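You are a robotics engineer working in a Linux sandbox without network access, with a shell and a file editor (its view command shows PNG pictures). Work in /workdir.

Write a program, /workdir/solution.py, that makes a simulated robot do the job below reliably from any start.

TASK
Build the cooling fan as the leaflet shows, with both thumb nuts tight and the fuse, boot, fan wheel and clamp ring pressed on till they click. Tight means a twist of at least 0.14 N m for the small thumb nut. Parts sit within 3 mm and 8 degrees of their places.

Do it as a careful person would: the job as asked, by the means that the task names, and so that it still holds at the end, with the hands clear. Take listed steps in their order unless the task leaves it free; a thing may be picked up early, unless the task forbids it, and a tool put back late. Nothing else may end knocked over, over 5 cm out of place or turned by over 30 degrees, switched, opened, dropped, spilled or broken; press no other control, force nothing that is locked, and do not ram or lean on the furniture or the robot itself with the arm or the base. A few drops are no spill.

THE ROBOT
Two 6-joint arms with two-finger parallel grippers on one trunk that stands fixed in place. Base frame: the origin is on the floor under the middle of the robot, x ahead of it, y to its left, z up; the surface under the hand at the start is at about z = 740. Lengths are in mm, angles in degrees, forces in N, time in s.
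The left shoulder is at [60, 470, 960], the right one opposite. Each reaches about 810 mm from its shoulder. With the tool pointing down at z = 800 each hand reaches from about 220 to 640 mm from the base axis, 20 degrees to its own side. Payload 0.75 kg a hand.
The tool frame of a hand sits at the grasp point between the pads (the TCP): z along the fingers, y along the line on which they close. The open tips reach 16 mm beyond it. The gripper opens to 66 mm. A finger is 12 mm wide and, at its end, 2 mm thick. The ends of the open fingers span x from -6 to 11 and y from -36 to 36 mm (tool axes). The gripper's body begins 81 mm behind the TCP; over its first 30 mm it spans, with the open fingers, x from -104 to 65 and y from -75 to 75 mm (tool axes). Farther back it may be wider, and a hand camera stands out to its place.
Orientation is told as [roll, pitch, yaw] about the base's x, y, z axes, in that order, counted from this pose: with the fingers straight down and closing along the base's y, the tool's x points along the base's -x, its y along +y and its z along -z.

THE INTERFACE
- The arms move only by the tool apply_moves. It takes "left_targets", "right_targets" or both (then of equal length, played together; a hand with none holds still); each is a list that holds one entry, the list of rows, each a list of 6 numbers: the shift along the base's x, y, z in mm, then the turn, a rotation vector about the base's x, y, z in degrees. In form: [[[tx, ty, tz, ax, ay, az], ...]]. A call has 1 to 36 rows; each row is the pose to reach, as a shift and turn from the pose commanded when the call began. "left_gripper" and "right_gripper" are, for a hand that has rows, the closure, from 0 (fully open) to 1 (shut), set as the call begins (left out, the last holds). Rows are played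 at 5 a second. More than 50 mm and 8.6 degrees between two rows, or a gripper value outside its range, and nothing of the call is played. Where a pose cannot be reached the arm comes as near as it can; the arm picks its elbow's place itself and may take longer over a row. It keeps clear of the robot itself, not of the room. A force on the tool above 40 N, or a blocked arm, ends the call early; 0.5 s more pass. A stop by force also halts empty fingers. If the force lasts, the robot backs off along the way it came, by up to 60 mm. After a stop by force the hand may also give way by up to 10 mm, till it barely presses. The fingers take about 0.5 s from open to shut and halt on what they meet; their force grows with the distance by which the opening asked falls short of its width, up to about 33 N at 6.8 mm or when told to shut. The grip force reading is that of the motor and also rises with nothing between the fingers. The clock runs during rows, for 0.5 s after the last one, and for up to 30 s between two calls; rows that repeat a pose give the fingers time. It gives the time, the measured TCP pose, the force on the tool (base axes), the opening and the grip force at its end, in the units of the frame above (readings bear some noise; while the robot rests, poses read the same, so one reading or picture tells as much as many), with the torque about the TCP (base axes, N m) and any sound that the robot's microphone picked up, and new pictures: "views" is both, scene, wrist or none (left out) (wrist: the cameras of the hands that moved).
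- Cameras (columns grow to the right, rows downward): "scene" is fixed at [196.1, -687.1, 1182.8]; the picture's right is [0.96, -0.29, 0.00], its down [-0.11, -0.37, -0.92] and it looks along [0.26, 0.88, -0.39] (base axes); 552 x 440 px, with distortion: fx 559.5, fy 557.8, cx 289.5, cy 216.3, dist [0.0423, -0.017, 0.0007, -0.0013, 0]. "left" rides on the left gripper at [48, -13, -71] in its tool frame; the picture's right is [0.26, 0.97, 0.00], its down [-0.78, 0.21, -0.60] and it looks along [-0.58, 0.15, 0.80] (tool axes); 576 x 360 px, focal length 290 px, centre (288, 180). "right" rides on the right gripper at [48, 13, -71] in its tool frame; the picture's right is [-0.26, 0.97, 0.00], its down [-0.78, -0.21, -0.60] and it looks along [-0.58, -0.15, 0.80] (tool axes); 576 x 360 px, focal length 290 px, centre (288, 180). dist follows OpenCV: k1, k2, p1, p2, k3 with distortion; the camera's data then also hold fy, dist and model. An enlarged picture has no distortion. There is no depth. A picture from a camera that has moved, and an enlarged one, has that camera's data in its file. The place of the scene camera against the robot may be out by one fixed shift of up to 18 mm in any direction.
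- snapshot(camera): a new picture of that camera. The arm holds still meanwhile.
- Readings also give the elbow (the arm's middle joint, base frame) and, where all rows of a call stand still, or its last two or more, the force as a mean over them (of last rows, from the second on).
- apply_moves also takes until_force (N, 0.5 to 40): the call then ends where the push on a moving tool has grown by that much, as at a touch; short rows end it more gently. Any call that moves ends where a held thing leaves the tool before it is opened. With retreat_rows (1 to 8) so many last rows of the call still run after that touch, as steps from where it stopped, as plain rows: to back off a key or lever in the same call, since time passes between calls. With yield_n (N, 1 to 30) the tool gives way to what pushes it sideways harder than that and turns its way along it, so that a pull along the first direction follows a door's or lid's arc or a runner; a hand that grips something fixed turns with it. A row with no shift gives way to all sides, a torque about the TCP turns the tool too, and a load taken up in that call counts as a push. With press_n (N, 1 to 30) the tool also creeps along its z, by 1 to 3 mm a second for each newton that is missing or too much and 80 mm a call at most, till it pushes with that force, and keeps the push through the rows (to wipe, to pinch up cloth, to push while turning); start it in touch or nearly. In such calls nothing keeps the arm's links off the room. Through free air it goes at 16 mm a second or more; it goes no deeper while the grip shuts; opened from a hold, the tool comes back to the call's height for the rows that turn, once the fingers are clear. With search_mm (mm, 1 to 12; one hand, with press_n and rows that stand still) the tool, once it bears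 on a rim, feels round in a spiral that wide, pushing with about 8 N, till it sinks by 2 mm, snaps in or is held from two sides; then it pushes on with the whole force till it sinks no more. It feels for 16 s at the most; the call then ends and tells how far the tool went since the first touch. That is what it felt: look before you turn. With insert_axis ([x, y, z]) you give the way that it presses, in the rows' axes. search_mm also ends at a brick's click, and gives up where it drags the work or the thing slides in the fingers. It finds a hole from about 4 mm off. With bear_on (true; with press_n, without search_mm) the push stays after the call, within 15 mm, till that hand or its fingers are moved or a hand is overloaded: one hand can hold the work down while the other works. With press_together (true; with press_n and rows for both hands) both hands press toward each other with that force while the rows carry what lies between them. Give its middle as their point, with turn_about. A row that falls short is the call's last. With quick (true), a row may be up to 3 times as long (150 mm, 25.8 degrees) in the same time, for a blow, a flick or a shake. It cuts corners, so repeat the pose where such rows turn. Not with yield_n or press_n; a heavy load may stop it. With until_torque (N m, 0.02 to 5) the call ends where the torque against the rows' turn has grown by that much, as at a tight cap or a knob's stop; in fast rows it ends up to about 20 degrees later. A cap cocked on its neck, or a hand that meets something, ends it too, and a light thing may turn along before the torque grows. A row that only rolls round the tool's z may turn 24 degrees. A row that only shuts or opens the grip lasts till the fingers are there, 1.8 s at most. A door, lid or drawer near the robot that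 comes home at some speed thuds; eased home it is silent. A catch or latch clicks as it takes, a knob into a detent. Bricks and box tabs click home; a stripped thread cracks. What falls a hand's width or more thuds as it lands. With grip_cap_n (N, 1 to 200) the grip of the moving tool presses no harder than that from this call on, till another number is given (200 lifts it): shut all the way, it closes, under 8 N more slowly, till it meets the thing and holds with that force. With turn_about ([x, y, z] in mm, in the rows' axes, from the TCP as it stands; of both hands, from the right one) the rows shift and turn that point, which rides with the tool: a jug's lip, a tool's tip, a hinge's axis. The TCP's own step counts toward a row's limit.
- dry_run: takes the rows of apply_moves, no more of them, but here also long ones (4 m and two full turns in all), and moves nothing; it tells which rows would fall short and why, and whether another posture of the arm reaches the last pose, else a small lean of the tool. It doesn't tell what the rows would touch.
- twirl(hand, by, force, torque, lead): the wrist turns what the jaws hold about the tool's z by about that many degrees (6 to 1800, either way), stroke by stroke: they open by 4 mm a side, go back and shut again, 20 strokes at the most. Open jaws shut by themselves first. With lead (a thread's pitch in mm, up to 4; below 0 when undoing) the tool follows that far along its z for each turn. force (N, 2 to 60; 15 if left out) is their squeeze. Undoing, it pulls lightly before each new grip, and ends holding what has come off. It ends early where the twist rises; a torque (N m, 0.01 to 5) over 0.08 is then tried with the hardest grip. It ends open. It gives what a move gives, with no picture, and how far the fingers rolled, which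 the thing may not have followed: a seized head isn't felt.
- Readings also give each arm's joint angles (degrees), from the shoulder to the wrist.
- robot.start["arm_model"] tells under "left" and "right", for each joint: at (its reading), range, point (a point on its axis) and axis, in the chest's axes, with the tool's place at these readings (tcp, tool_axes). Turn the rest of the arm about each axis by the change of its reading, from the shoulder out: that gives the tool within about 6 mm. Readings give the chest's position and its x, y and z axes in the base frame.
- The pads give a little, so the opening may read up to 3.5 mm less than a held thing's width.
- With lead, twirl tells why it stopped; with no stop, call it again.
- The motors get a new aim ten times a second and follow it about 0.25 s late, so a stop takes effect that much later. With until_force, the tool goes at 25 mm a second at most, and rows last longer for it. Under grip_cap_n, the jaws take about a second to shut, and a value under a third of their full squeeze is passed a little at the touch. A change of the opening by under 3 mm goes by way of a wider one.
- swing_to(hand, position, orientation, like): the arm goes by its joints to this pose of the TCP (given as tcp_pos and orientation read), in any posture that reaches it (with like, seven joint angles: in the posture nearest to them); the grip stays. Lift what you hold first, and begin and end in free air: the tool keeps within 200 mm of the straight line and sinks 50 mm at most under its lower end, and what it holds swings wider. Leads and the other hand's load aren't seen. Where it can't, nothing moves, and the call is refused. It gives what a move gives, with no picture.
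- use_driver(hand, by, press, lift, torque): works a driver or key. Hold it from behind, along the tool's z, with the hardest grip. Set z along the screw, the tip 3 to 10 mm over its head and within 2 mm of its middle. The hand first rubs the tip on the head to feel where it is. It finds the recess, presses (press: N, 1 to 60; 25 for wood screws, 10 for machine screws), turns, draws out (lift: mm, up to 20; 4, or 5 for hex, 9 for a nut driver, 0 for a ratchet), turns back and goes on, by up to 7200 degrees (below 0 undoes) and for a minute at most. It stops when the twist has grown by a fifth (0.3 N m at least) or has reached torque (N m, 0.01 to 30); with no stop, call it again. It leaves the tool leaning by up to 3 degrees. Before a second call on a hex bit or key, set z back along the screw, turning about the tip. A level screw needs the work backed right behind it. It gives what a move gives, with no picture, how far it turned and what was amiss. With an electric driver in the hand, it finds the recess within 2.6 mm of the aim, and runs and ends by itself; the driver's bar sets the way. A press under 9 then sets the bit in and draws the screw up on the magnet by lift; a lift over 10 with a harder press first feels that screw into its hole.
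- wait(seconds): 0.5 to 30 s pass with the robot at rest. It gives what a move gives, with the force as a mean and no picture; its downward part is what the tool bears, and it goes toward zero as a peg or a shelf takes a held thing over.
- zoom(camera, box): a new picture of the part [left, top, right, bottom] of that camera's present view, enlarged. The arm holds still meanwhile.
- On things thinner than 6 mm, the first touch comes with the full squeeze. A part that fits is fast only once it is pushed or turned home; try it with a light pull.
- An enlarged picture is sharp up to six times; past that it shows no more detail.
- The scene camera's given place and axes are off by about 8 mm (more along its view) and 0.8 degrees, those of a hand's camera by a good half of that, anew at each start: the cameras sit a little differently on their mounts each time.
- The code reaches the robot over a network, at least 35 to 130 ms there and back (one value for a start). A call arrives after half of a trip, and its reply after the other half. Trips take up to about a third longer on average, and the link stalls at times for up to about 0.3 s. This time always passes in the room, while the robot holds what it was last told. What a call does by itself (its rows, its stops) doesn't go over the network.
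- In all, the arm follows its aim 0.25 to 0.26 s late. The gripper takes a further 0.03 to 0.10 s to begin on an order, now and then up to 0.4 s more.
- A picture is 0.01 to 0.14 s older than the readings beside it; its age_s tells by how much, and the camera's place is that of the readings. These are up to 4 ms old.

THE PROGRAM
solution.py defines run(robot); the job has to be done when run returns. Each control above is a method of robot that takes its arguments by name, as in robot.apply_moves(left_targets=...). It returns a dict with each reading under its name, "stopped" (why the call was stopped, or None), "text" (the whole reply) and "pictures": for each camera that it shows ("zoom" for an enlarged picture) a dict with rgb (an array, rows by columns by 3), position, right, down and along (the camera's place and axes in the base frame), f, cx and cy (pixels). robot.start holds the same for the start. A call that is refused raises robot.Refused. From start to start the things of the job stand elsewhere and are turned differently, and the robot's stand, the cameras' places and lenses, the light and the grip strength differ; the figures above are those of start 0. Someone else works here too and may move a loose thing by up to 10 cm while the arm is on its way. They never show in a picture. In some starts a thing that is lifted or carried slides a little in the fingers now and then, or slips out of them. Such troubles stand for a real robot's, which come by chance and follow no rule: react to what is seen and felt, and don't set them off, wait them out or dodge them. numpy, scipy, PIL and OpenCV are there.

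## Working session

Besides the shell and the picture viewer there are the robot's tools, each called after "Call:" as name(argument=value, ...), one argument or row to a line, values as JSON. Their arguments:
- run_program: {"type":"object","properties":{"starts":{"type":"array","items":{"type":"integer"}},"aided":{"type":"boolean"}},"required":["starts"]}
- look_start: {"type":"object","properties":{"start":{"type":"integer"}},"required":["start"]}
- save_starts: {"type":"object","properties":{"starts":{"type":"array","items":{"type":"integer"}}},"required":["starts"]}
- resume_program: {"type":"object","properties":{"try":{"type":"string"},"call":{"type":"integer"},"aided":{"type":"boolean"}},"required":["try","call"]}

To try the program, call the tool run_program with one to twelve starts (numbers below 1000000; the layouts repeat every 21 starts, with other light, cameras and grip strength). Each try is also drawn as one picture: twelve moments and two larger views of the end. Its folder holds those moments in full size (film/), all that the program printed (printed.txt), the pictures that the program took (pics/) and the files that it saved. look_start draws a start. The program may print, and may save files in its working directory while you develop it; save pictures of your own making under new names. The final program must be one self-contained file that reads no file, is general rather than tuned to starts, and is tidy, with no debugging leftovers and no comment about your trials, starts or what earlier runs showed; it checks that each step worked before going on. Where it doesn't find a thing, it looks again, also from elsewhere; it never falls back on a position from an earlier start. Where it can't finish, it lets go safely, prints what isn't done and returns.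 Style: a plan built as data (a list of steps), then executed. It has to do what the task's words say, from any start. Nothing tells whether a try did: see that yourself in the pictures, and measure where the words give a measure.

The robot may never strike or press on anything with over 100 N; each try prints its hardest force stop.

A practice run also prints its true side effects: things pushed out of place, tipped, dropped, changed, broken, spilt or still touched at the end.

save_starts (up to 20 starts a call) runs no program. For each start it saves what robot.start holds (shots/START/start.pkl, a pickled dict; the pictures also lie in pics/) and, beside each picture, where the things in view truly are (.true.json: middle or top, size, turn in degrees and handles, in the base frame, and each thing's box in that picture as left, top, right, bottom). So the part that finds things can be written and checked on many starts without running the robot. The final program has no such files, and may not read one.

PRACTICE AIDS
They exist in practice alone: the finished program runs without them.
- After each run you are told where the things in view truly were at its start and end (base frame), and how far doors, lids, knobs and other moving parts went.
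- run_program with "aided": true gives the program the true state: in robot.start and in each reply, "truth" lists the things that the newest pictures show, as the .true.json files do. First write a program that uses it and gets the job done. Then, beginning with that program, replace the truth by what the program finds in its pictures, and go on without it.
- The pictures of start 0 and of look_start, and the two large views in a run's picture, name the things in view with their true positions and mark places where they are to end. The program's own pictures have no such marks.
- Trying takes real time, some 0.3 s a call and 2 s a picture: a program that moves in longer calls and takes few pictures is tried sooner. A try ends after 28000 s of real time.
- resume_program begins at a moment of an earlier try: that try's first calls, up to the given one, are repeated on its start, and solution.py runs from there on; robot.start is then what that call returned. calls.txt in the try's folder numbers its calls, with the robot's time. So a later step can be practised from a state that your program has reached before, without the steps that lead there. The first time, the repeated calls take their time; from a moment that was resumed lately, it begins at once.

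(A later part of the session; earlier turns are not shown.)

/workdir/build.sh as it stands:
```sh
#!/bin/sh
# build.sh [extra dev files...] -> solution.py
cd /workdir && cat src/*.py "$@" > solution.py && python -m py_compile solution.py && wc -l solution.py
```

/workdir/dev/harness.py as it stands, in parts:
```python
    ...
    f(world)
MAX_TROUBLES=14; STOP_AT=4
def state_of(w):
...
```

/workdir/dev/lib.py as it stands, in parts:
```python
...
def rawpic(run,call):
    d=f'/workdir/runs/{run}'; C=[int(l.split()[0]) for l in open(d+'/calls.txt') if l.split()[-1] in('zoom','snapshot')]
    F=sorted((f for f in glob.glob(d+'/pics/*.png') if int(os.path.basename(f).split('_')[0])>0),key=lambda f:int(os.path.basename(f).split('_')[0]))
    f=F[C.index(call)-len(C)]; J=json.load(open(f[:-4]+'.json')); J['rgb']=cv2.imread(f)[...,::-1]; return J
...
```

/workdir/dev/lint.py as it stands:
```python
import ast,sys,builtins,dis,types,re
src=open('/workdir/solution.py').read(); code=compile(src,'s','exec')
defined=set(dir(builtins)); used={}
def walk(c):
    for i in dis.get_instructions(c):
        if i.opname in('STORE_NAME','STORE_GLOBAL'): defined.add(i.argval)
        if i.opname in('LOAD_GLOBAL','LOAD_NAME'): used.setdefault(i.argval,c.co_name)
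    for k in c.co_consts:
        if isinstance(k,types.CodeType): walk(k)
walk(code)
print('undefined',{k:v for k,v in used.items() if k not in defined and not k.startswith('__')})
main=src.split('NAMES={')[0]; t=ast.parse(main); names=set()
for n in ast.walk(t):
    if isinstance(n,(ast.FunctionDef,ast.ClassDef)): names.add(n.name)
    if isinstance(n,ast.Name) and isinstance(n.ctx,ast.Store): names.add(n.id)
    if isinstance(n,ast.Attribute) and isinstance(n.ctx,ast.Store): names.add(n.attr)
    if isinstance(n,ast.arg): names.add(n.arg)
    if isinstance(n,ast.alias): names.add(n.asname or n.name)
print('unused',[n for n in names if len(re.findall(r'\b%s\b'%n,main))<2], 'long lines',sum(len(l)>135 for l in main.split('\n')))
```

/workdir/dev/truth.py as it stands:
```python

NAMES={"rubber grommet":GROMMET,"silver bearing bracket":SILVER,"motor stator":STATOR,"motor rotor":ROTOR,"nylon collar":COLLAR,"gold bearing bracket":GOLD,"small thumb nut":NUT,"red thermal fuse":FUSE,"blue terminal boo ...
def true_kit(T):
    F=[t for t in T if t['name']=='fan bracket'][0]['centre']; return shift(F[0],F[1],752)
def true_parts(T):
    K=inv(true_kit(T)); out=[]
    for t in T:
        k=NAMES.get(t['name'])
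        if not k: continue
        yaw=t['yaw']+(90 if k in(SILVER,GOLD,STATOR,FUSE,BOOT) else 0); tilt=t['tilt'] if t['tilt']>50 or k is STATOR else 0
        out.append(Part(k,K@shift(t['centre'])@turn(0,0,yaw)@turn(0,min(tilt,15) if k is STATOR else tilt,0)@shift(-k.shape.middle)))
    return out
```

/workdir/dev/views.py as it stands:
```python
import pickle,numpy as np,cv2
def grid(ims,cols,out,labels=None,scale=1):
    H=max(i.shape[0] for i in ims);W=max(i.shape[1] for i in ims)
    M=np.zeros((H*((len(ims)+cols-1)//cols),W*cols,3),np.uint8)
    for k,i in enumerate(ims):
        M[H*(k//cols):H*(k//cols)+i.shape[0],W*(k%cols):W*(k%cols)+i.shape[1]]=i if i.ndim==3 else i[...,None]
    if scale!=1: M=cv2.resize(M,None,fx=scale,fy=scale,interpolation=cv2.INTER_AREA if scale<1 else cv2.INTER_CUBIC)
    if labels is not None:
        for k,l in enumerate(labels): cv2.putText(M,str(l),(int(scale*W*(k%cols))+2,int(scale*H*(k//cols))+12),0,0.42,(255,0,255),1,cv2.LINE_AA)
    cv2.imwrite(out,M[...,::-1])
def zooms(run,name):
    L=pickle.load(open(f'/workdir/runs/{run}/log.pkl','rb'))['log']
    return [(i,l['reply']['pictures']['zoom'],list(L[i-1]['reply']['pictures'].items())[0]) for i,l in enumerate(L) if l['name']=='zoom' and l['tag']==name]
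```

```bash
cd /workdir && sed -i 's/STOP_AT=4/STOP_AT=99/' dev/harness.py && ./build.sh && python dev/lint.py && md5sum solution.py && cp -r src /tmp/src_bak12 && diff /tmp/solution_final_8fd7.py solution.py; grep -nE "open\(|pickle|truth|print\(" solution.py; ls runs | grep -E "start(7|8|9)[0-9][0-9]$"
```

```text
2862 solution.py
undefined {}
unused [] long lines 0
17483c94082cad9a864917aa7663973a  solution.py
168c168
<     """An upright cylinder; mouth is the bore's chamfer, at the foot and at the top."""
---
>     """An upright cylinder; mouth is how much wider the bore is at the foot and at the top, where it may also be shut."""
175c175
<         if bore:
---
>         if bore + chamfer:
330c330
< def bracket(colour, legs, bar, boss, cone):
---
> def bracket(colour, legs, bar, boss, mouth):
333,334c333,334
<         Piece(np.zeros((0, 14)), np.c_[bush * 4.3 + boss[1] * UP, bush * 0 + UP], "brass" if cone else colour),
<         *[tube(7.5, 0, legs, colour, (0, side * STUD_Y), bore=2.8, rounding=(0.5, 0.5)) for side in SIDES],
---
>         Piece(np.zeros((0, 14)), np.c_[bush * 4.3 + boss[1] * UP, bush * 0 + UP], "brass" if mouth[1] else colour),
>         *[tube(7.5, 0, legs, colour, (0, side * STUD_Y), bore=2.8, mouth=(1.5, 0), rounding=(0.5, 0.5)) for side in SIDES],
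336c336
<         tube(9.4, *boss, colour, bore=2.7, mouth=(0, cone), rounding=(0.5, 0.5)))
---
>         tube(9.4, *boss, colour, bore=2.7, mouth=mouth, rounding=(0.5, 0.5)))
409a410
>     Stood on its end at one of its slants and let go, it tips onto its foot.
420a422
>     slants: tuple = ()
437c439
<     def lying(self, spot, yaw, tilt):
---
>     def lying(self, spot, yaw, tilt, slant=0):
439c441
<         pose = turn(0, 0, yaw) @ turn(0, tilt, 0) @ shift(-self.shape.middle)
---
>         pose = turn(0, 0, yaw) @ turn(slant, tilt, 0) @ shift(-self.shape.middle)
441a444,446
>     def is_on_end(self, pose):
>         return bool(self.slants) and abs(pose[2, 1]) > 0.8
> 
473,476c478,481
< SILVER = Kind("silver bracket", bracket("steel", 12, (0, 8), (0, 10.5), 3.1), 2, (0, 90, 180),
<               boss_pinches(6.7, (0, 10.5), 8), (10.5, 13))
< GOLD = Kind("gold bracket", bracket("gold", 18, (10, 18), (10, 21), 0), 2, (0, 90, 180),
<             boss_pinches(16, (10, 21), 18), (21, 12))
---
> SILVER = Kind("silver bracket", bracket("steel", 12, (0, 8), (0, 10.5), (-2.7, 3.1)), 2, (0, 90, 180),
>               boss_pinches(6.7, (0, 10.5), 8), (10.5, 13), slants=(65,))
> GOLD = Kind("gold bracket", bracket("gold", 18, (10, 18), (10, 21), (3.1, 0)), 2, (0, 90, 180),
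>             boss_pinches(16, (10, 21), 18), (21, 12), slants=(65,))
1608,1611c1613,1618
<     """Poses in which a part may be put down."""
<     kind = part.kind
<     return [kind.lying(spot, yaw, tilt) for spot in free_spots(world, part) for tilt in steady_tilts(kind)
<             for yaw in range(0, 360 // (kind.spins if tilt % 180 == 0 else 1), 30)]
---
>     """Poses in which a part may be put down; one that is upside down may be stood on its end, to turn it over."""
>     kind, spots = part.kind, free_spots(world, part)
>     steady = [kind.lying(spot, yaw, tilt) for spot in spots for tilt in steady_tilts(kind)
>               for yaw in range(0, 360 // (kind.spins if tilt % 180 == 0 else 1), 30)]
>     aslant = [kind.lying(spot, yaw, 0, slant) for spot in spots for slant in kind.slants for yaw in range(0, 360, 15)]
>     return steady + aslant if tilt_of(part.pose) > 135 else steady
1633c1640
<         likely = tools[..., 2, 2] < (-0.25 if index == seat else -0.5)
---
>         likely = tools[..., 2, 2] < (-0.25 if index == seat else -0.1 if kind.is_on_end(place) else -0.5)
2323c2330,2333
<     keep_in_sight(world, arm, part, 18)
---
>     if part.kind.is_on_end(end):
>         world.lose(part)
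>     else:
>         keep_in_sight(world, arm, part, 18)
2858:            print(f"Giving up, as {trouble}. Not done:", "; ".join(step.task for step in PLAN[done:]))
2861:        print("The fan is built.")
```

Call:
run_program(
  starts=[700,723,746,769,792,815,838,862,885,908],
)

```text
start 700: the program ran to its end; ended at 1678 s after 1253 calls; force stops 0; side effects: none; picture: runs/055_start700/film.png
truly, at the start (base frame, mm): rubber grommet middle [442.0, 192.0, 757.0], turned 92.0 degrees; rubber grommet middle [485.0, 141.0, 757.0], turned 31.0 degrees; silver bearing bracket middle [605.0, 312.0, 754.0], turned 108.0 degrees; motor stator middle [399.0, 78.0, 762.0], turned 74.0 degrees; motor rotor middle [606.0, 220.0, 793.0], turned 97.0 degrees; nylon collar middle [333.0, -55.0, 744.0], turned -137.0 degrees; gold bearing bracket middle [436.0, -190.0, 762.0], turned 88.0 degrees; small thumb nut middle [507.0, -265.0, 761.0], turned 131.0 degrees; small thumb nut middle [477.0, -135.0, 761.0], turned -178.0 degrees; red thermal fuse middle [434.0, -267.0, 760.0], turned -176.0 degrees; blue terminal boot middle [579.0, -90.0, 760.0], turned -24.0 degrees; fan wheel middle [645.0, -252.0, 772.0], turned -126.0 degrees; clamp ring middle [320.0, 14.0, 744.0], turned 105.0 degrees; fan bracket middle [562.0, 10.0, 794.0], turned -90.0 degrees; fan job board middle [555.0, 10.0, 752.0], turned -90.0 degrees
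truly, at the end (base frame, mm): rubber grommet middle [523.0, 1.0, 775.0], turned -148.0 degrees; rubber grommet middle [508.0, 63.0, 775.0], turned 10.0 degrees; silver bearing bracket middle [516.0, 32.0, 786.0], turned 104.0 degrees; motor stator middle [532.0, 36.0, 803.0], turned -76.0 degrees; motor rotor middle [516.0, 32.0, 823.0], turned 89.0 degrees; nylon collar middle [516.0, 32.0, 813.0], turned -115.0 degrees; gold bearing bracket middle [516.0, 32.0, 818.0], turned 104.0 degrees; small thumb nut middle [523.0, 1.0, 835.0], turned 95.0 degrees; small thumb nut middle [508.0, 63.0, 835.0], turned 75.0 degrees; red thermal fuse middle [549.0, 52.0, 824.0], turned -80.0 degrees; blue terminal boot middle [555.0, 31.0, 824.0], turned -76.0 degrees; fan wheel middle [516.0, 32.0, 863.0], turned -65.0 degrees; clamp ring middle [516.0, 32.0, 879.0], turned 118.0 degrees; fan bracket middle [527.0, 34.0, 794.0], turned -76.0 degrees; fan job board middle [555.0, 10.0, 752.0], turned -90.0 degrees
The fan is built.

start 723: the program ran to its end; ended at 1322 s after 1087 calls; force stops 0; side effects: none; picture: runs/055_start723/film.png
truly, at the start (base frame, mm): rubber grommet middle [482.0, 81.0, 757.0], turned 100.0 degrees; rubber grommet middle [672.0, 180.0, 757.0], turned -156.0 degrees; silver bearing bracket middle [529.0, 294.0, 746.0], turned -104.0 degrees; motor stator middle [371.0, 245.0, 758.0], turned -18.0 degrees; motor rotor middle [390.0, 150.0, 781.0], turned -38.0 degrees; nylon collar middle [555.0, 134.0, 756.0], turned -74.0 degrees; gold bearing bracket middle [393.0, -330.0, 749.0], turned -107.0 degrees; small thumb nut middle [458.0, -378.0, 749.0], turned -140.0 degrees; small thumb nut middle [515.0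, -328.0, 751.0], turned 56.0 degrees; red thermal fuse middle [447.0, -328.0, 748.0], turned 2.0 degrees; blue terminal boot middle [416.0, -252.0, 760.0], turned 104.0 degrees; fan wheel middle [629.0, -311.0, 772.0], turned -115.0 degrees; clamp ring middle [449.0, 90.0, 756.0], turned 80.0 degrees; fan bracket middle [562.0, -40.0, 794.0], turned -90.0 degrees; fan job board middle [555.0, -40.0, 752.0], turned -90.0 degrees
truly, at the end (base frame, mm): rubber grommet middle [531.0, -32.0, 775.0], turned 136.0 degrees; rubber grommet middle [522.0, -95.0, 775.0], turned 159.0 degrees; silver bearing bracket middle [527.0, -63.0, 786.0], turned -98.0 degrees; motor stator middle [543.0, -65.0, 803.0], turned -98.0 degrees; motor rotor middle [527.0, -63.0, 823.0], turned -30.0 degrees; nylon collar middle [526.0, -63.0, 813.0], turned -37.0 degrees; gold bearing bracket middle [527.0, -62.0, 818.0], turned 83.0 degrees; small thumb nut middle [522.0, -94.0, 835.0], turned -163.0 degrees; small thumb nut middle [531.0, -31.0, 835.0], turned 155.0 degrees; red thermal fuse middle [565.0, -57.0, 825.0], turned -99.0 degrees; blue terminal boot middle [562.0, -79.0, 824.0], turned -98.0 degrees; fan wheel middle [526.0, -63.0, 863.0], turned -89.0 degrees; clamp ring middle [526.0, -63.0, 879.0], turned 98.0 degrees; fan bracket middle [538.0, -64.0, 794.0], turned -98.0 degrees; fan job board middle [555.0, -40.0, 752.0], turned -90.0 degrees
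The fan is built.

start 746: the program ran to its end; ended at 1590 s after 1219 calls; force stops 0; side effects: none; picture: runs/055_start746/film.png
truly, at the start (base frame, mm): rubber grommet middle [329.0, -99.0, 745.0], turned -116.0 degrees; rubber grommet middle [533.0, 208.0, 757.0], turned 72.0 degrees; silver bearing bracket middle [498.0, 317.0, 753.0], turned -85.0 degrees; motor stator middle [339.0, 230.0, 762.0], turned 86.0 degrees; motor rotor middle [479.0, -127.0, 793.0], turned -74.0 degrees; nylon collar middle [328.0, -8.0, 744.0], turned -99.0 degrees; gold bearing bracket middle [440.0, -274.0, 758.0], turned -55.0 degrees; small thumb nut middle [384.0, -321.0, 749.0], turned -162.0 degrees; small thumb nut middle [609.0, -47.0, 761.0], turned -72.0 degrees; red thermal fuse middle [398.0, -29.0, 760.0], turned -113.0 degrees; blue terminal boot middle [412.0, 55.0, 760.0], turned -76.0 degrees; fan wheel middle [570.0, -266.0, 772.0], turned 111.0 degrees; clamp ring middle [336.0, -46.0, 744.0], turned -133.0 degrees; fan bracket middle [512.0, 10.0, 794.0], turned -90.0 degrees; fan job board middle [505.0, 10.0, 752.0], turned -90.0 degrees
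truly, at the end (base frame, mm): rubber grommet middle [500.0, -22.0, 775.0], turned -157.0 degrees; rubber grommet middle [501.0, 42.0, 775.0], turned 90.0 degrees; silver bearing bracket middle [500.0, 10.0, 786.0], turned 90.0 degrees; motor stator middle [517.0, 10.0, 803.0], turned -90.0 degrees; motor rotor middle [500.0, 10.0, 823.0], turned -60.0 degrees; nylon collar middle [500.0, 10.0, 813.0], turned -53.0 degrees; gold bearing bracket middle [500.0, 10.0, 818.0], turned 90.0 degrees; small thumb nut middle [500.0, -23.0, 835.0], turned 97.0 degrees; small thumb nut middle [500.0, 41.0, 835.0], turned -40.0 degrees; red thermal fuse middle [538.0, 21.0, 824.0], turned -89.0 degrees; blue terminal boot middle [538.0, -1.0, 825.0], turned -91.0 degrees; fan wheel middle [500.0, 10.0, 863.0], turned 137.0 degrees; clamp ring middle [500.0, 10.0, 879.0], turned 32.0 degrees; fan bracket middle [512.0, 9.0, 794.0], turned -90.0 degrees; fan job board middle [505.0, 10.0, 752.0], turned -90.0 degrees
The fan is built.

start 769: the program ran to its end; ended at 1327 s after 1111 calls; force stops 0; side effects: none; picture: runs/055_start769/film.png
truly, at the start (base frame, mm): rubber grommet middle [407.0, 337.0, 757.0], turned 22.0 degrees; rubber grommet middle [615.0, 115.0, 757.0], turned -113.0 degrees; silver bearing bracket middle [334.0, 86.0, 753.0], turned 160.0 degrees; motor stator middle [595.0, 359.0, 762.0], turned -11.0 degrees; motor rotor middle [513.0, 289.0, 793.0], turned 165.0 degrees; nylon collar middle [614.0, 67.0, 756.0], turned 171.0 degrees; gold bearing bracket middle [423.0, -72.0, 762.0], turned -179.0 degrees; small thumb nut middle [371.0, 233.0, 761.0], turned -14.0 degrees; small thumb nut middle [392.0, 154.0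, 761.0], turned 43.0 degrees; red thermal fuse middle [395.0, 11.0, 760.0], turned -154.0 degrees; blue terminal boot middle [527.0, -45.0, 760.0], turned 173.0 degrees; fan wheel middle [434.0, -167.0, 772.0], turned 73.0 degrees; clamp ring middle [315.0, 0.0, 744.0], turned 82.0 degrees; fan bracket middle [512.0, 60.0, 794.0], turned -90.0 degrees; fan job board middle [505.0, 60.0, 752.0], turned -90.0 degrees
truly, at the end (base frame, mm): rubber grommet middle [500.0, 28.0, 775.0], turned 99.0 degrees; silver bearing bracket middle [501.0, 60.0, 786.0], turned -90.0 degrees; motor stator middle [517.0, 60.0, 803.0], turned -91.0 degrees; motor rotor middle [501.0, 60.0, 823.0], turned 142.0 degrees; gold bearing bracket middle [500.0, 60.0, 818.0], turned -91.0 degrees; small thumb nut middle [500.0, 28.0, 835.0], turned 0.0 degrees; small thumb nut middle [501.0, 92.0, 835.0], turned 11.0 degrees; red thermal fuse middle [538.0, 71.0, 824.0], turned -93.0 degrees; blue terminal boot middle [538.0, 49.0, 824.0], turned -94.0 degrees; fan wheel middle [501.0, 60.0, 863.0], turned -12.0 degrees; clamp ring middle [501.0, 60.0, 879.0], turned 97.0 degrees; fan bracket middle [512.0, 60.0, 794.0], turned -90.0 degrees; fan job board middle [505.0, 60.0, 752.0], turned -90.0 degrees
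The fan is built.

start 792: the program ran to its end; ended at 1366 s after 1109 calls; force stops 0; side effects: none; picture: runs/055_start792/film.png
truly, at the start (base frame, mm): rubber grommet middle [366.0, -24.0, 757.0], turned -45.0 degrees; rubber grommet middle [317.0, 223.0, 745.0], turned 33.0 degrees; silver bearing bracket middle [487.0, 341.0, 746.0], turned 67.0 degrees; motor stator middle [390.0, 89.0, 770.0], turned 103.0 degrees; motor rotor middle [331.0, 172.0, 781.0], turned 72.0 degrees; nylon collar middle [519.0, -174.0, 756.0], turned -170.0 degrees; gold bearing bracket middle [365.0, -109.0, 758.0], turned 173.0 degrees; small thumb nut middle [624.0, 48.0, 761.0], turned -136.0 degrees; small thumb nut middle [610.0, -160.0, 761.0], turned -116.0 degrees; red thermal fuse middle [356.0, -204.0, 745.0], turned 1.0 degrees; blue terminal boot middle [479.0, -325.0, 748.0], turned 26.0 degrees; fan wheel middle [581.0, -284.0, 769.0], turned 65.0 degrees; clamp ring middle [406.0, -168.0, 756.0], turned -16.0 degrees; fan bracket middle [512.0, 10.0, 794.0], turned -90.0 degrees; fan job board middle [505.0, 10.0, 752.0], turned -90.0 degrees
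truly, at the end (base frame, mm): rubber grommet middle [500.0, 42.0, 775.0], turned -34.0 degrees; rubber grommet middle [501.0, -22.0, 775.0], turned 145.0 degrees; silver bearing bracket middle [500.0, 10.0, 786.0], turned 90.0 degrees; motor stator middle [517.0, 10.0, 803.0], turned -90.0 degrees; motor rotor middle [500.0, 10.0, 823.0], turned 117.0 degrees; nylon collar middle [500.0, 10.0, 813.0], turned -119.0 degrees; gold bearing bracket middle [500.0, 10.0, 818.0], turned 90.0 degrees; small thumb nut middle [500.0, 42.0, 835.0], turned 143.0 degrees; small thumb nut middle [500.0, -22.0, 835.0], turned -138.0 degrees; red thermal fuse middle [538.0, 21.0, 824.0], turned -89.0 degrees; blue terminal boot middle [538.0, -1.0, 824.0], turned -89.0 degrees; fan wheel middle [500.0, 10.0, 863.0], turned 132.0 degrees; clamp ring middle [499.0, 10.0, 879.0], turned -61.0 degrees; fan bracket middle [512.0, 10.0, 794.0], turned -90.0 degrees; fan job board middle [505.0, 10.0, 752.0], turned -90.0 degrees
The fan is built.

start 815: the program ran to its end; ended at 1251 s after 1076 calls; force stops 0; side effects: none; picture: runs/055_start815/film.png
truly, at the start (base frame, mm): rubber grommet middle [443.0, 318.0, 757.0], turned 86.0 degrees; rubber grommet middle [545.0, 209.0, 757.0], turned -6.0 degrees; silver bearing bracket middle [548.0, 400.0, 756.0], turned -72.0 degrees; motor stator middle [587.0, 280.0, 772.0], turned -155.0 degrees; motor rotor middle [340.0, 302.0, 781.0], turned 117.0 degrees; nylon collar middle [258.0, 128.0, 744.0], turned -51.0 degrees; gold bearing bracket middle [375.0, -21.0, 762.0], turned 102.0 degrees; small thumb nut middle [366.0, 72.0, 761.0], turned -52.0 degrees; small thumb nut middle [319.0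, 167.0, 749.0], turned 28.0 degrees; red thermal fuse middle [411.0, 114.0, 760.0], turned 174.0 degrees; blue terminal boot middle [320.0, -43.0, 748.0], turned 163.0 degrees; fan wheel middle [591.0, -144.0, 772.0], turned 35.0 degrees; clamp ring middle [380.0, -179.0, 750.0], turned 22.0 degrees; fan bracket middle [512.0, 110.0, 794.0], turned -90.0 degrees; fan job board middle [505.0, 110.0, 752.0], turned -90.0 degrees
truly, at the end (base frame, mm): rubber grommet middle [500.0, 77.0, 775.0], turned 78.0 degrees; rubber grommet middle [501.0, 142.0, 775.0], turned 8.0 degrees; silver bearing bracket middle [500.0, 110.0, 786.0], turned 90.0 degrees; motor stator middle [517.0, 110.0, 803.0], turned -91.0 degrees; motor rotor middle [500.0, 110.0, 823.0], turned 100.0 degrees; nylon collar middle [500.0, 110.0, 813.0], turned -54.0 degrees; gold bearing bracket middle [501.0, 110.0, 818.0], turned 89.0 degrees; small thumb nut middle [501.0, 142.0, 835.0], turned -64.0 degrees; small thumb nut middle [500.0, 78.0, 835.0], turned 18.0 degrees; red thermal fuse middle [538.0, 120.0, 824.0], turned -89.0 degrees; blue terminal boot middle [538.0, 99.0, 824.0], turned 89.0 degrees; fan wheel middle [501.0, 110.0, 863.0], turned -7.0 degrees; clamp ring middle [501.0, 110.0, 879.0], turned 148.0 degrees; fan bracket middle [512.0, 110.0, 794.0], turned -90.0 degrees; fan job board middle [505.0, 110.0, 752.0], turned -90.0 degrees
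truly, parts that move: second window handle turns from 0 (shut) to 90 (open) degrees: 0 at the start, 0 to 0 on the way, 0 at the end
The fan is built.

start 838: the program ran to its end; ended at 1571 s after 1293 calls; force stops 0; side effects: none; picture: runs/055_start838/film.png
truly, at the start (base frame, mm): rubber grommet middle [426.0, 349.0, 745.0], turned -114.0 degrees; rubber grommet middle [325.0, 14.0, 745.0], turned -163.0 degrees; silver bearing bracket middle [496.0, 234.0, 758.0], turned 27.0 degrees; motor stator middle [512.0, 363.0, 762.0], turned -45.0 degrees; motor rotor middle [446.0, -87.0, 793.0], turned -14.0 degrees; nylon collar middle [319.0, 272.0, 744.0], turned 123.0 degrees; gold bearing bracket middle [514.0, -245.0, 750.0], turned 4.0 degrees; small thumb nut middle [425.0, -200.0, 761.0], turned -174.0 degrees; small thumb nut middle [663.0, 62.0, 761.0], turned -38.0 degrees; red thermal fuse middle [403.0, 19.0, 748.0], turned 64.0 degrees; blue terminal boot middle [566.0, -61.0, 760.0], turned 143.0 degrees; fan wheel middle [355.0, -83.0, 760.0], turned -86.0 degrees; clamp ring middle [569.0, 188.0, 756.0], turned 81.0 degrees; fan bracket middle [562.0, 60.0, 794.0], turned -90.0 degrees; fan job board middle [555.0, 60.0, 752.0], turned -90.0 degrees
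truly, at the end (base frame, mm): rubber grommet middle [535.0, 36.0, 775.0], turned -70.0 degrees; silver bearing bracket middle [534.0, 68.0, 786.0], turned 92.0 degrees; motor stator middle [550.0, 70.0, 803.0], turned -88.0 degrees; motor rotor middle [534.0, 68.0, 823.0], turned -7.0 degrees; gold bearing bracket middle [534.0, 69.0, 818.0], turned -88.0 degrees; small thumb nut middle [535.0, 36.0, 835.0], turned -110.0 degrees; small thumb nut middle [533.0, 100.0, 835.0], turned -37.0 degrees; red thermal fuse middle [571.0, 81.0, 824.0], turned 93.0 degrees; blue terminal boot middle [572.0, 59.0, 825.0], turned 91.0 degrees; fan wheel middle [534.0, 68.0, 863.0], turned -80.0 degrees; clamp ring middle [534.0, 68.0, 879.0], turned 98.0 degrees; fan bracket middle [546.0, 69.0, 794.0], turned -88.0 degrees; fan job board middle [555.0, 60.0, 752.0], turned -90.0 degrees
The fan is built.

start 862: the program ran to its end; ended at 1560 s after 1261 calls; force stops 0; side effects: none; picture: runs/055_start862/film.png
truly, at the start (base frame, mm): rubber grommet middle [438.0, 182.0, 757.0], turned -22.0 degrees; rubber grommet middle [407.0, 30.0, 748.0], turned -89.0 degrees; silver bearing bracket middle [482.0, 105.0, 758.0], turned -74.0 degrees; motor stator middle [583.0, 131.0, 772.0], turned 104.0 degrees; motor rotor middle [353.0, -96.0, 755.0], turned -88.0 degrees; nylon collar middle [517.0, 276.0, 744.0], turned -165.0 degrees; gold bearing bracket middle [406.0, 103.0, 758.0], turned 24.0 degrees; small thumb nut middle [439.0, -229.0, 761.0], turned -57.0 degrees; small thumb nut middle [429.0, -271.0, 761.0], turned -95.0 degrees; red thermal fuse middle [364.0, -259.0, 748.0], turned 23.0 degrees; blue terminal boot middle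 [704.0, -256.0, 745.0], turned 95.0 degrees; fan wheel middle [480.0, -377.0, 760.0], turned -72.0 degrees; clamp ring middle [561.0, -176.0, 756.0], turned -49.0 degrees; fan bracket middle [562.0, -40.0, 794.0], turned -90.0 degrees; fan job board middle [555.0, -40.0, 752.0], turned -90.0 degrees
truly, at the end (base frame, mm): rubber grommet middle [522.0, -95.0, 775.0], turned 55.0 degrees; rubber grommet middle [529.0, -32.0, 775.0], turned 74.0 degrees; silver bearing bracket middle [525.0, -64.0, 786.0], turned -97.0 degrees; motor stator middle [541.0, -66.0, 803.0], turned -97.0 degrees; motor rotor middle [525.0, -64.0, 823.0], turned 97.0 degrees; nylon collar middle [525.0, -64.0, 813.0], turned -93.0 degrees; gold bearing bracket middle [525.0, -64.0, 818.0], turned 83.0 degrees; small thumb nut middle [529.0, -32.0, 835.0], turned -51.0 degrees; small thumb nut middle [521.0, -96.0, 835.0], turned -131.0 degrees; red thermal fuse middle [564.0, -57.0, 825.0], turned 82.0 degrees; blue terminal boot middle [561.0, -79.0, 824.0], turned -96.0 degrees; fan wheel middle [525.0, -64.0, 863.0], turned -16.0 degrees; clamp ring middle [525.0, -63.0, 879.0], turned -63.0 degrees; fan bracket middle [537.0, -66.0, 794.0], turned -97.0 degrees; fan job board middle [555.0, -40.0, 752.0], turned -90.0 degrees
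The fan is built.

start 885: the program ran to its end; ended at 1447 s after 1213 calls; force stops 0; side effects: none; picture: runs/055_start885/film.png
truly, at the start (base frame, mm): rubber grommet middle [539.0, 274.0, 757.0], turned -32.0 degrees; rubber grommet middle [503.0, 449.0, 748.0], turned 1.0 degrees; silver bearing bracket middle [297.0, 394.0, 746.0], turned 106.0 degrees; motor stator middle [383.0, 301.0, 761.0], turned -13.0 degrees; motor rotor middle [625.0, 504.0, 755.0], turned -177.0 degrees; nylon collar middle [667.0, 226.0, 756.0], turned 32.0 degrees; gold bearing bracket middle [403.0, 191.0, 758.0], turned -31.0 degrees; small thumb nut middle [405.0, 131.0, 751.0], turned -102.0 degrees; small thumb nut middle [381.0, 76.0, 749.0], turned -15.0 degrees; red thermal fuse middle [593.0, -101.0, 760.0], turned -179.0 degrees; blue terminal boot middle [367.0, -106.0, 748.0], turned -95.0 degrees; fan wheel middle [597.0, -9.0, 773.0], turned -48.0 degrees; clamp ring middle [575.0, -171.0, 744.0], turned 74.0 degrees; fan bracket middle [562.0, 160.0, 794.0], turned -90.0 degrees; fan job board middle [555.0, 160.0, 752.0], turned -90.0 degrees; fan leaflet middle [817.0, 235.0, 873.0], turned -93.0 degrees
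truly, at the end (base frame, mm): rubber grommet middle [551.0, 192.0, 775.0], turned -34.0 degrees; rubber grommet middle [550.0, 128.0, 775.0], turned -24.0 degrees; silver bearing bracket middle [550.0, 159.0, 786.0], turned -90.0 degrees; motor stator middle [567.0, 159.0, 803.0], turned -90.0 degrees; motor rotor middle [550.0, 159.0, 823.0], turned 125.0 degrees; nylon collar middle [551.0, 159.0, 813.0], turned 33.0 degrees; gold bearing bracket middle [550.0, 160.0, 818.0], turned 90.0 degrees; small thumb nut middle [551.0, 127.0, 835.0], turned -138.0 degrees; small thumb nut middle [551.0, 191.0, 835.0], turned -11.0 degrees; red thermal fuse middle [588.0, 170.0, 825.0], turned -88.0 degrees; blue terminal boot middle [588.0, 148.0, 824.0], turned -93.0 degrees; fan wheel middle [551.0, 159.0, 863.0], turned -12.0 degrees; clamp ring middle [551.0, 159.0, 879.0], turned 144.0 degrees; fan bracket middle [563.0, 159.0, 794.0], turned -90.0 degrees; fan job board middle [555.0, 160.0, 752.0], turned -90.0 degrees
The fan is built.

start 908: the program ran to its end; ended at 1460 s after 1210 calls; force stops 0; side effects: none; picture: runs/055_start908/film.png
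truly, at the start (base frame, mm): rubber grommet middle [454.0, -57.0, 757.0], turned -126.0 degrees; rubber grommet middle [417.0, 360.0, 745.0], turned -168.0 degrees; silver bearing bracket middle [353.0, 49.0, 746.0], turned -111.0 degrees; motor stator middle [622.0, 220.0, 772.0], turned -90.0 degrees; motor rotor middle [642.0, 364.0, 755.0], turned -177.0 degrees; nylon collar middle [579.0, 321.0, 744.0], turned 98.0 degrees; gold bearing bracket middle [547.0, 134.0, 762.0], turned 42.0 degrees; small thumb nut middle [654.0, -106.0, 761.0], turned -156.0 degrees; small thumb nut middle [421.0, 137.0, 761.0], turned 82.0 degrees; red thermal fuse middle [540.0, -112.0, 760.0], turned 104.0 degrees; blue terminal boot middle [438.0, -292.0, 748.0], turned 107.0 degrees; fan wheel middle [620.0, -190.0, 772.0], turned -90.0 degrees; clamp ring middle [575.0, -280.0, 744.0], turned -180.0 degrees; fan bracket middle [562.0, 10.0, 794.0], turned -90.0 degrees; fan job board middle [555.0, 10.0, 752.0], turned -90.0 degrees
truly, at the end (base frame, mm): rubber grommet middle [527.0, 19.0, 775.0], turned -110.0 degrees; rubber grommet middle [512.0, -43.0, 775.0], turned -101.0 degrees; silver bearing bracket middle [519.0, -12.0, 786.0], turned -103.0 degrees; motor stator middle [536.0, -16.0, 803.0], turned -103.0 degrees; motor rotor middle [519.0, -12.0, 823.0], turned -98.0 degrees; nylon collar middle [519.0, -12.0, 813.0], turned 26.0 degrees; gold bearing bracket middle [519.0, -12.0, 818.0], turned 76.0 degrees; small thumb nut middle [511.0, -43.0, 835.0], turned 108.0 degrees; small thumb nut middle [526.0, 19.0, 835.0], turned -5.0 degrees; red thermal fuse middle [559.0, -10.0, 824.0], turned -103.0 degrees; blue terminal boot middle [554.0, -32.0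, 824.0], turned 77.0 degrees; fan wheel middle [519.0, -12.0, 863.0], turned -96.0 degrees; clamp ring middle [519.0, -12.0, 879.0], turned 137.0 degrees; fan bracket middle [531.0, -15.0, 794.0], turned -104.0 degrees; fan job board middle [555.0, 10.0, 752.0], turned -90.0 degrees
The fan is built.
```

```bash
cd /workdir; md5sum solution.py runs/055_start700/solution.py; sed -n 119,122p dev/lib.py | cut -c1-250; grep -n "def grid" -A8 dev/views.py | cut -c1-200; python - <<'E'
import glob,itertools
for d in sorted(glob.glob('/workdir/runs/055_*')):
    L=[l.split() for l in open(d+'/calls.txt')]
    out=[]
    for k,g in itertools.groupby(L,key=lambda l:l[-1] in('zoom','snapshot')):
        g=list(g)
        if k and len(g)>=8 and int(g[0][0])>150: out.append(int(g[0][0]))
    grp=[c for i,c in enumerate(out) if i==0 or c-out[i-1]>22]
    print(d[-3:],len(L),grp, set(' '.join(l[3:]) for l in L))
E
```

```text
17483c94082cad9a864917aa7663973a  solution.py
17483c94082cad9a864917aa7663973a  runs/055_start700/solution.py
def rawpic(run,call):
    d=f'/workdir/runs/{run}'; C=[int(l.split()[0]) for l in open(d+'/calls.txt') if l.split()[-1] in('zoom','snapshot')]
    F=sorted((f for f in glob.glob(d+'/pics/*.png') if int(os.path.basename(f).split('_')[0])>0),key=lambda f:int(os.path.basename(f).split('_')[0]))
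    f=F[C.index(call)-len(C)]; J=json.load(open(f[:-4]+'.json')); J['rgb']=cv2.imread(f)[...,::-1]; return J
2:def grid(ims,cols,out,labels=None,scale=1):
3-    H=max(i.shape[0] for i in ims);W=max(i.shape[1] for i in ims)
4-    M=np.zeros((H*((len(ims)+cols-1)//cols),W*cols,3),np.uint8)
5-    for k,i in enumerate(ims):
6-        M[H*(k//cols):H*(k//cols)+i.shape[0],W*(k%cols):W*(k%cols)+i.shape[1]]=i if i.ndim==3 else i[...,None]
7-    if scale!=1: M=cv2.resize(M,None,fx=scale,fy=scale,interpolation=cv2.INTER_AREA if scale<1 else cv2.INTER_CUBIC)
8-    if labels is not None:
9-        for k,l in enumerate(labels): cv2.putText(M,str(l),(int(scale*W*(k%cols))+2,int(scale*H*(k//cols))+12),0,0.42,(255,0,255),1,cv2.LINE_AA)
10-    cv2.imwrite(out,M[...,::-1])
700 1253 [] {'zoom', 'apply_moves', 'wait', 'snapshot', 'swing_to'}
723 1087 [] {'zoom', 'apply_moves', 'wait', 'snapshot', 'swing_to'}
746 1219 [688] {'zoom', 'apply_moves', 'wait', 'snapshot', 'swing_to'}
769 1111 [869] {'zoom', 'apply_moves', 'wait', 'snapshot', 'swing_to'}
792 1109 [] {'zoom', 'apply_moves', 'wait', 'snapshot', 'swing_to'}
815 1076 [646] {'zoom', 'apply_moves', 'wait', 'snapshot', 'swing_to'}
838 1293 [206] {'zoom', 'apply_moves', 'wait', 'snapshot', 'swing_to'}
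862 1261 [] {'zoom', 'apply_moves', 'wait', 'snapshot', 'swing_to'}
885 1213 [720] {'zoom', 'apply_moves', 'wait', 'snapshot', 'swing_to'}
908 1210 [341, 486] {'zoom', 'apply_moves', 'wait', 'snapshot', 'swing_to'}
```

View /workdir/runs/055_start838/film.png

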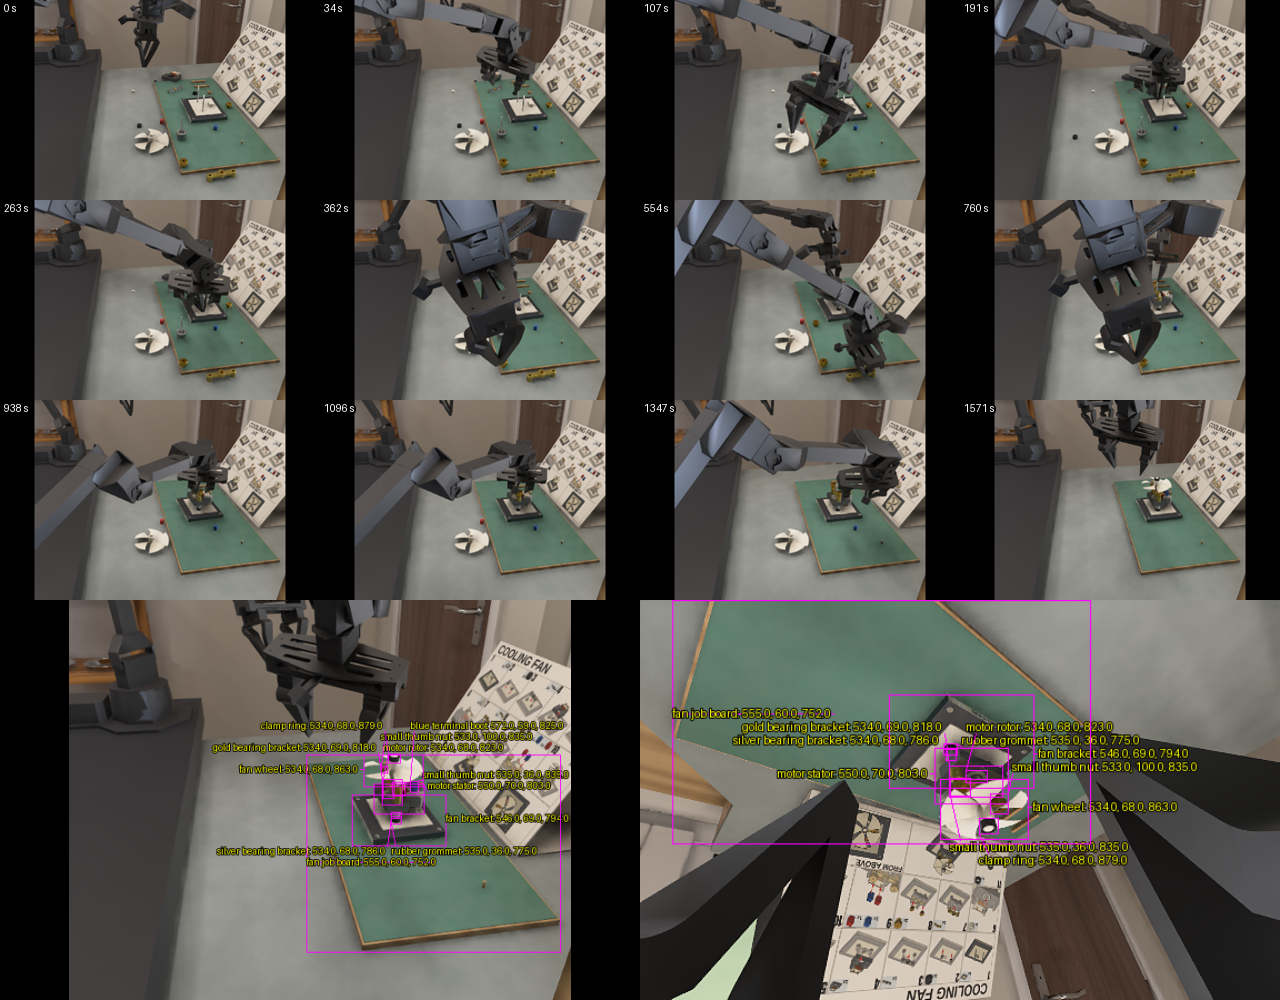

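```bash
cd /workdir/dev && python - <<'E'
from lib import *
ims=[];labs=[]
for s,c in ((746,688),(769,869),(815,646),(838,206),(885,720),(908,341),(908,486)):
    run=f'055_start{s}'; L=[l.split() for l in open(f'/workdir/runs/{run}/calls.txt')]
    Z=[int(l[0]) for l in L if l[-1]=='zoom' and int(l[0])<c][-4:]
    for z in Z+[c]:
        ims.append(cv2.resize(rawpic(run,z)['rgb'],(288,180),interpolation=cv2.INTER_AREA)); labs.append(f'{s} c{z}')
grid(ims,5,'/tmp/a.png',labs)
E
```

```text
(no output)
```

View /tmp/a.png

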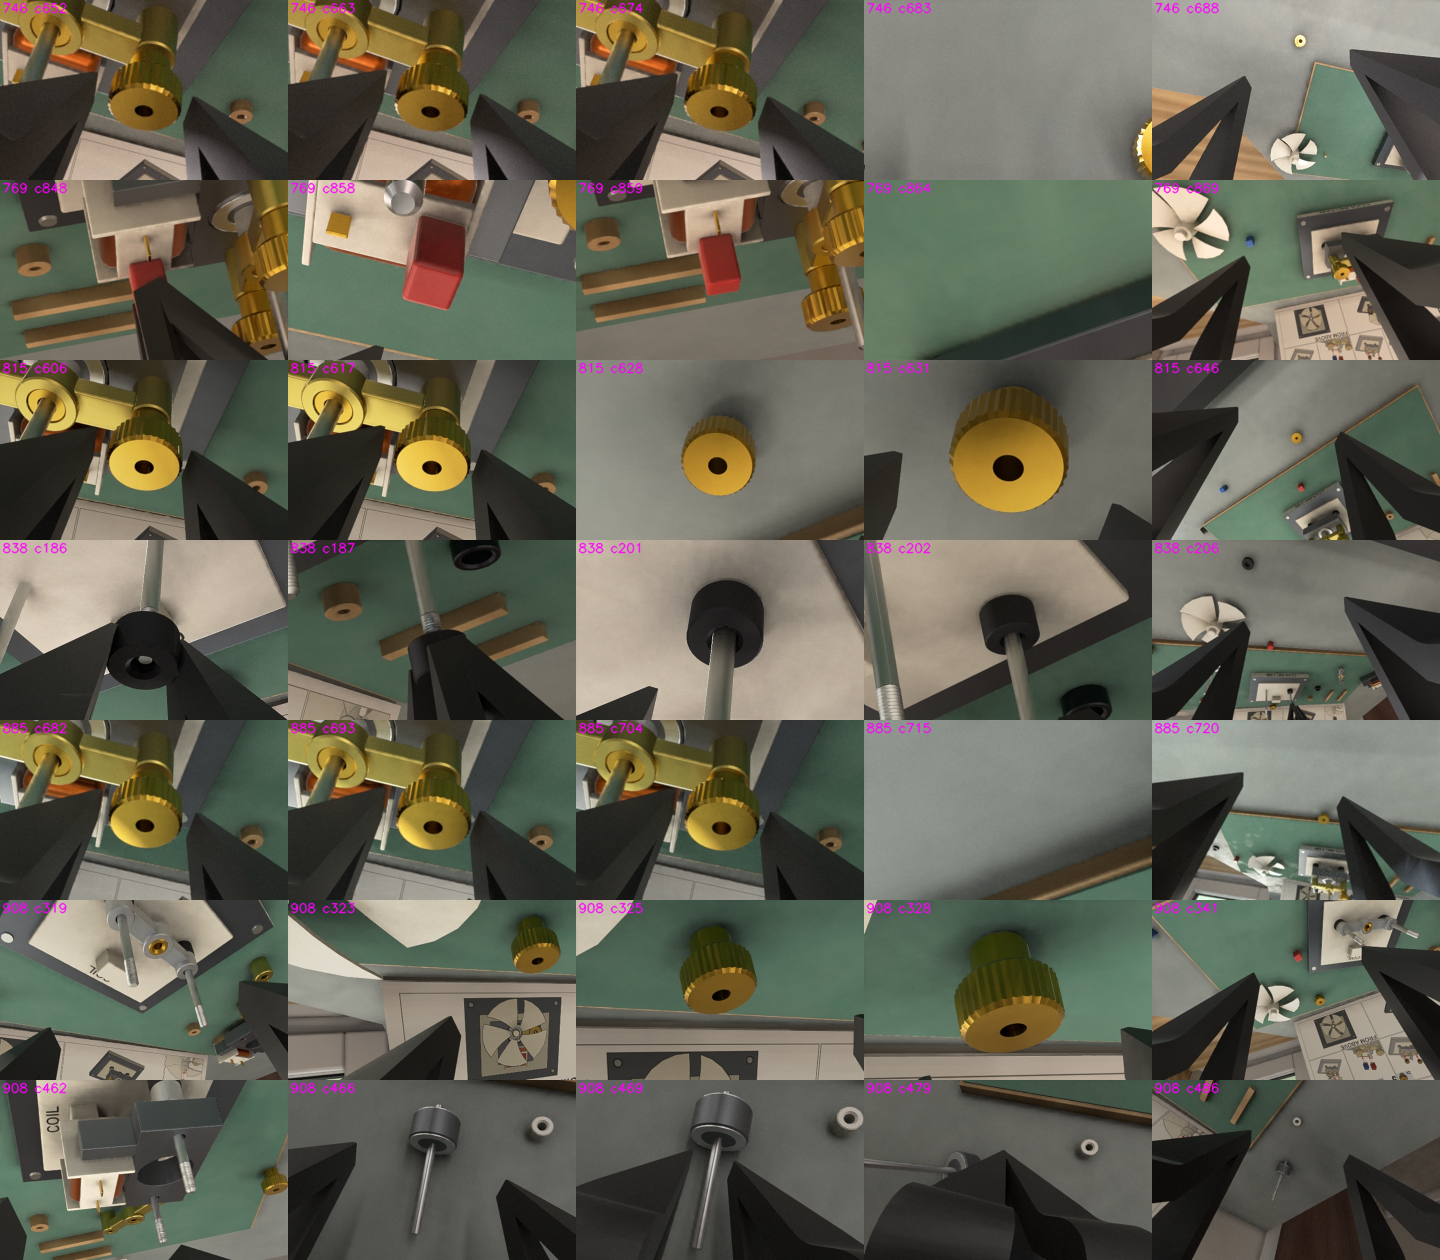

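```bash
cd /workdir/dev && python - <<'E'
from lib import *
ims=[];labs=[]
for s,hi in ((769,560),(838,740)):
    run=f'055_start{s}'; L=[l.split() for l in open(f'/workdir/runs/{run}/calls.txt')]
    Z=[int(l[0]) for l in L if l[-1]=='zoom' and 170<int(l[0])<hi]
    P=[z for z in Z if z-1 in Z and z-2 not in Z and z+1 not in Z]
    P=[p for p,q in zip(P,P[1:]+[9999]) if q-p>24]
    for z in P[:12]+[P[-1]]*(12-len(P[:12])):
        ims.append(cv2.resize(rawpic(run,z)['rgb'],(352,220),interpolation=cv2.INTER_AREA)); labs.append(f'{s} c{z}')
    print(P)
grid(ims[:8]+ims[12:20],4,'/tmp/a.png',labs[:8]+labs[12:20])
E
cd ..; md5sum solution.py
```

```text
[191, 304, 388, 435, 490, 530]
[202, 298, 353, 458, 514, 572, 669, 717]
17483c94082cad9a864917aa7663973a  solution.py
```

View /tmp/a.png

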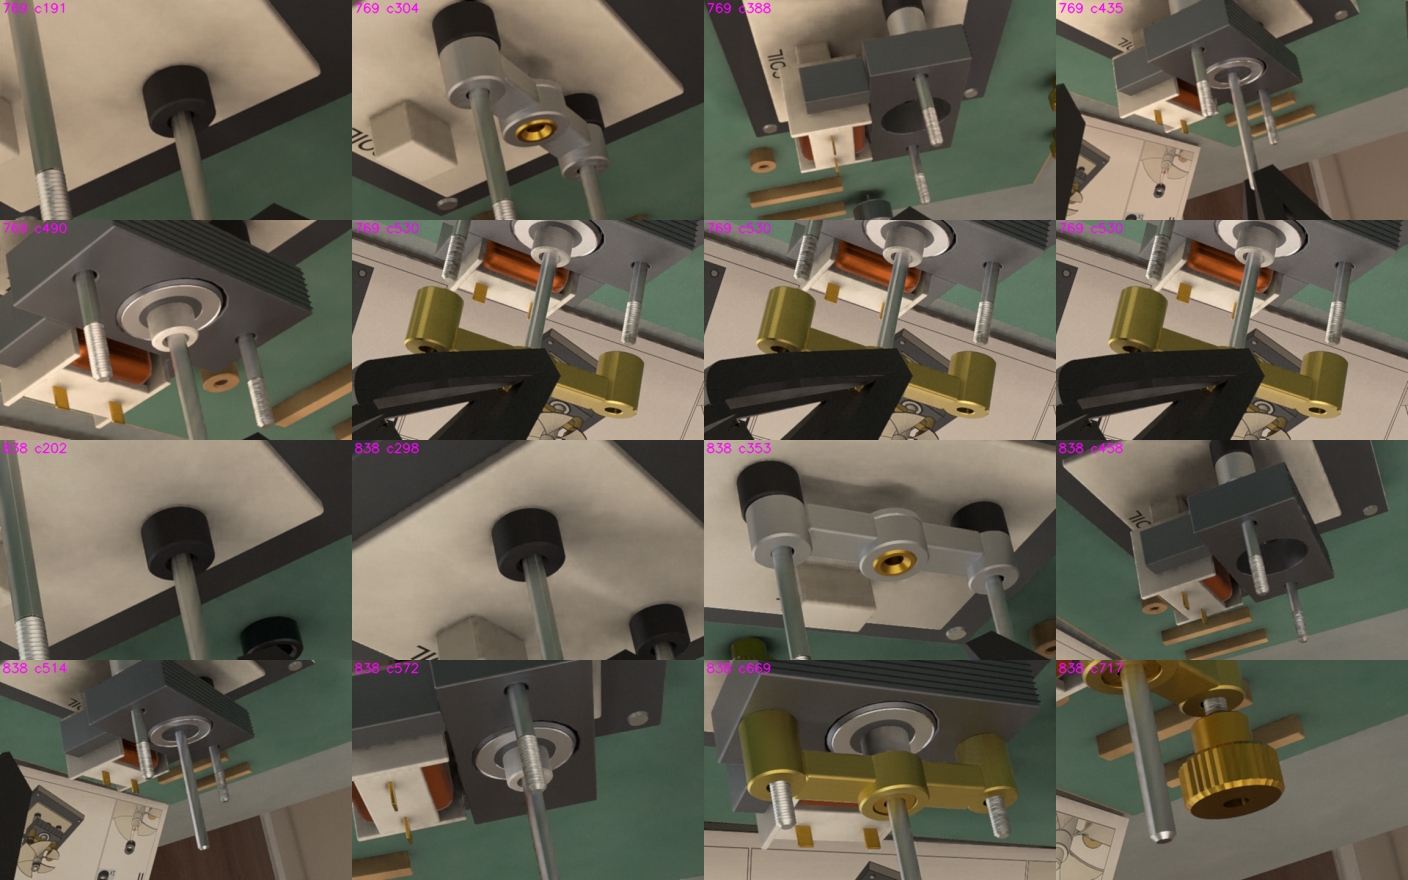

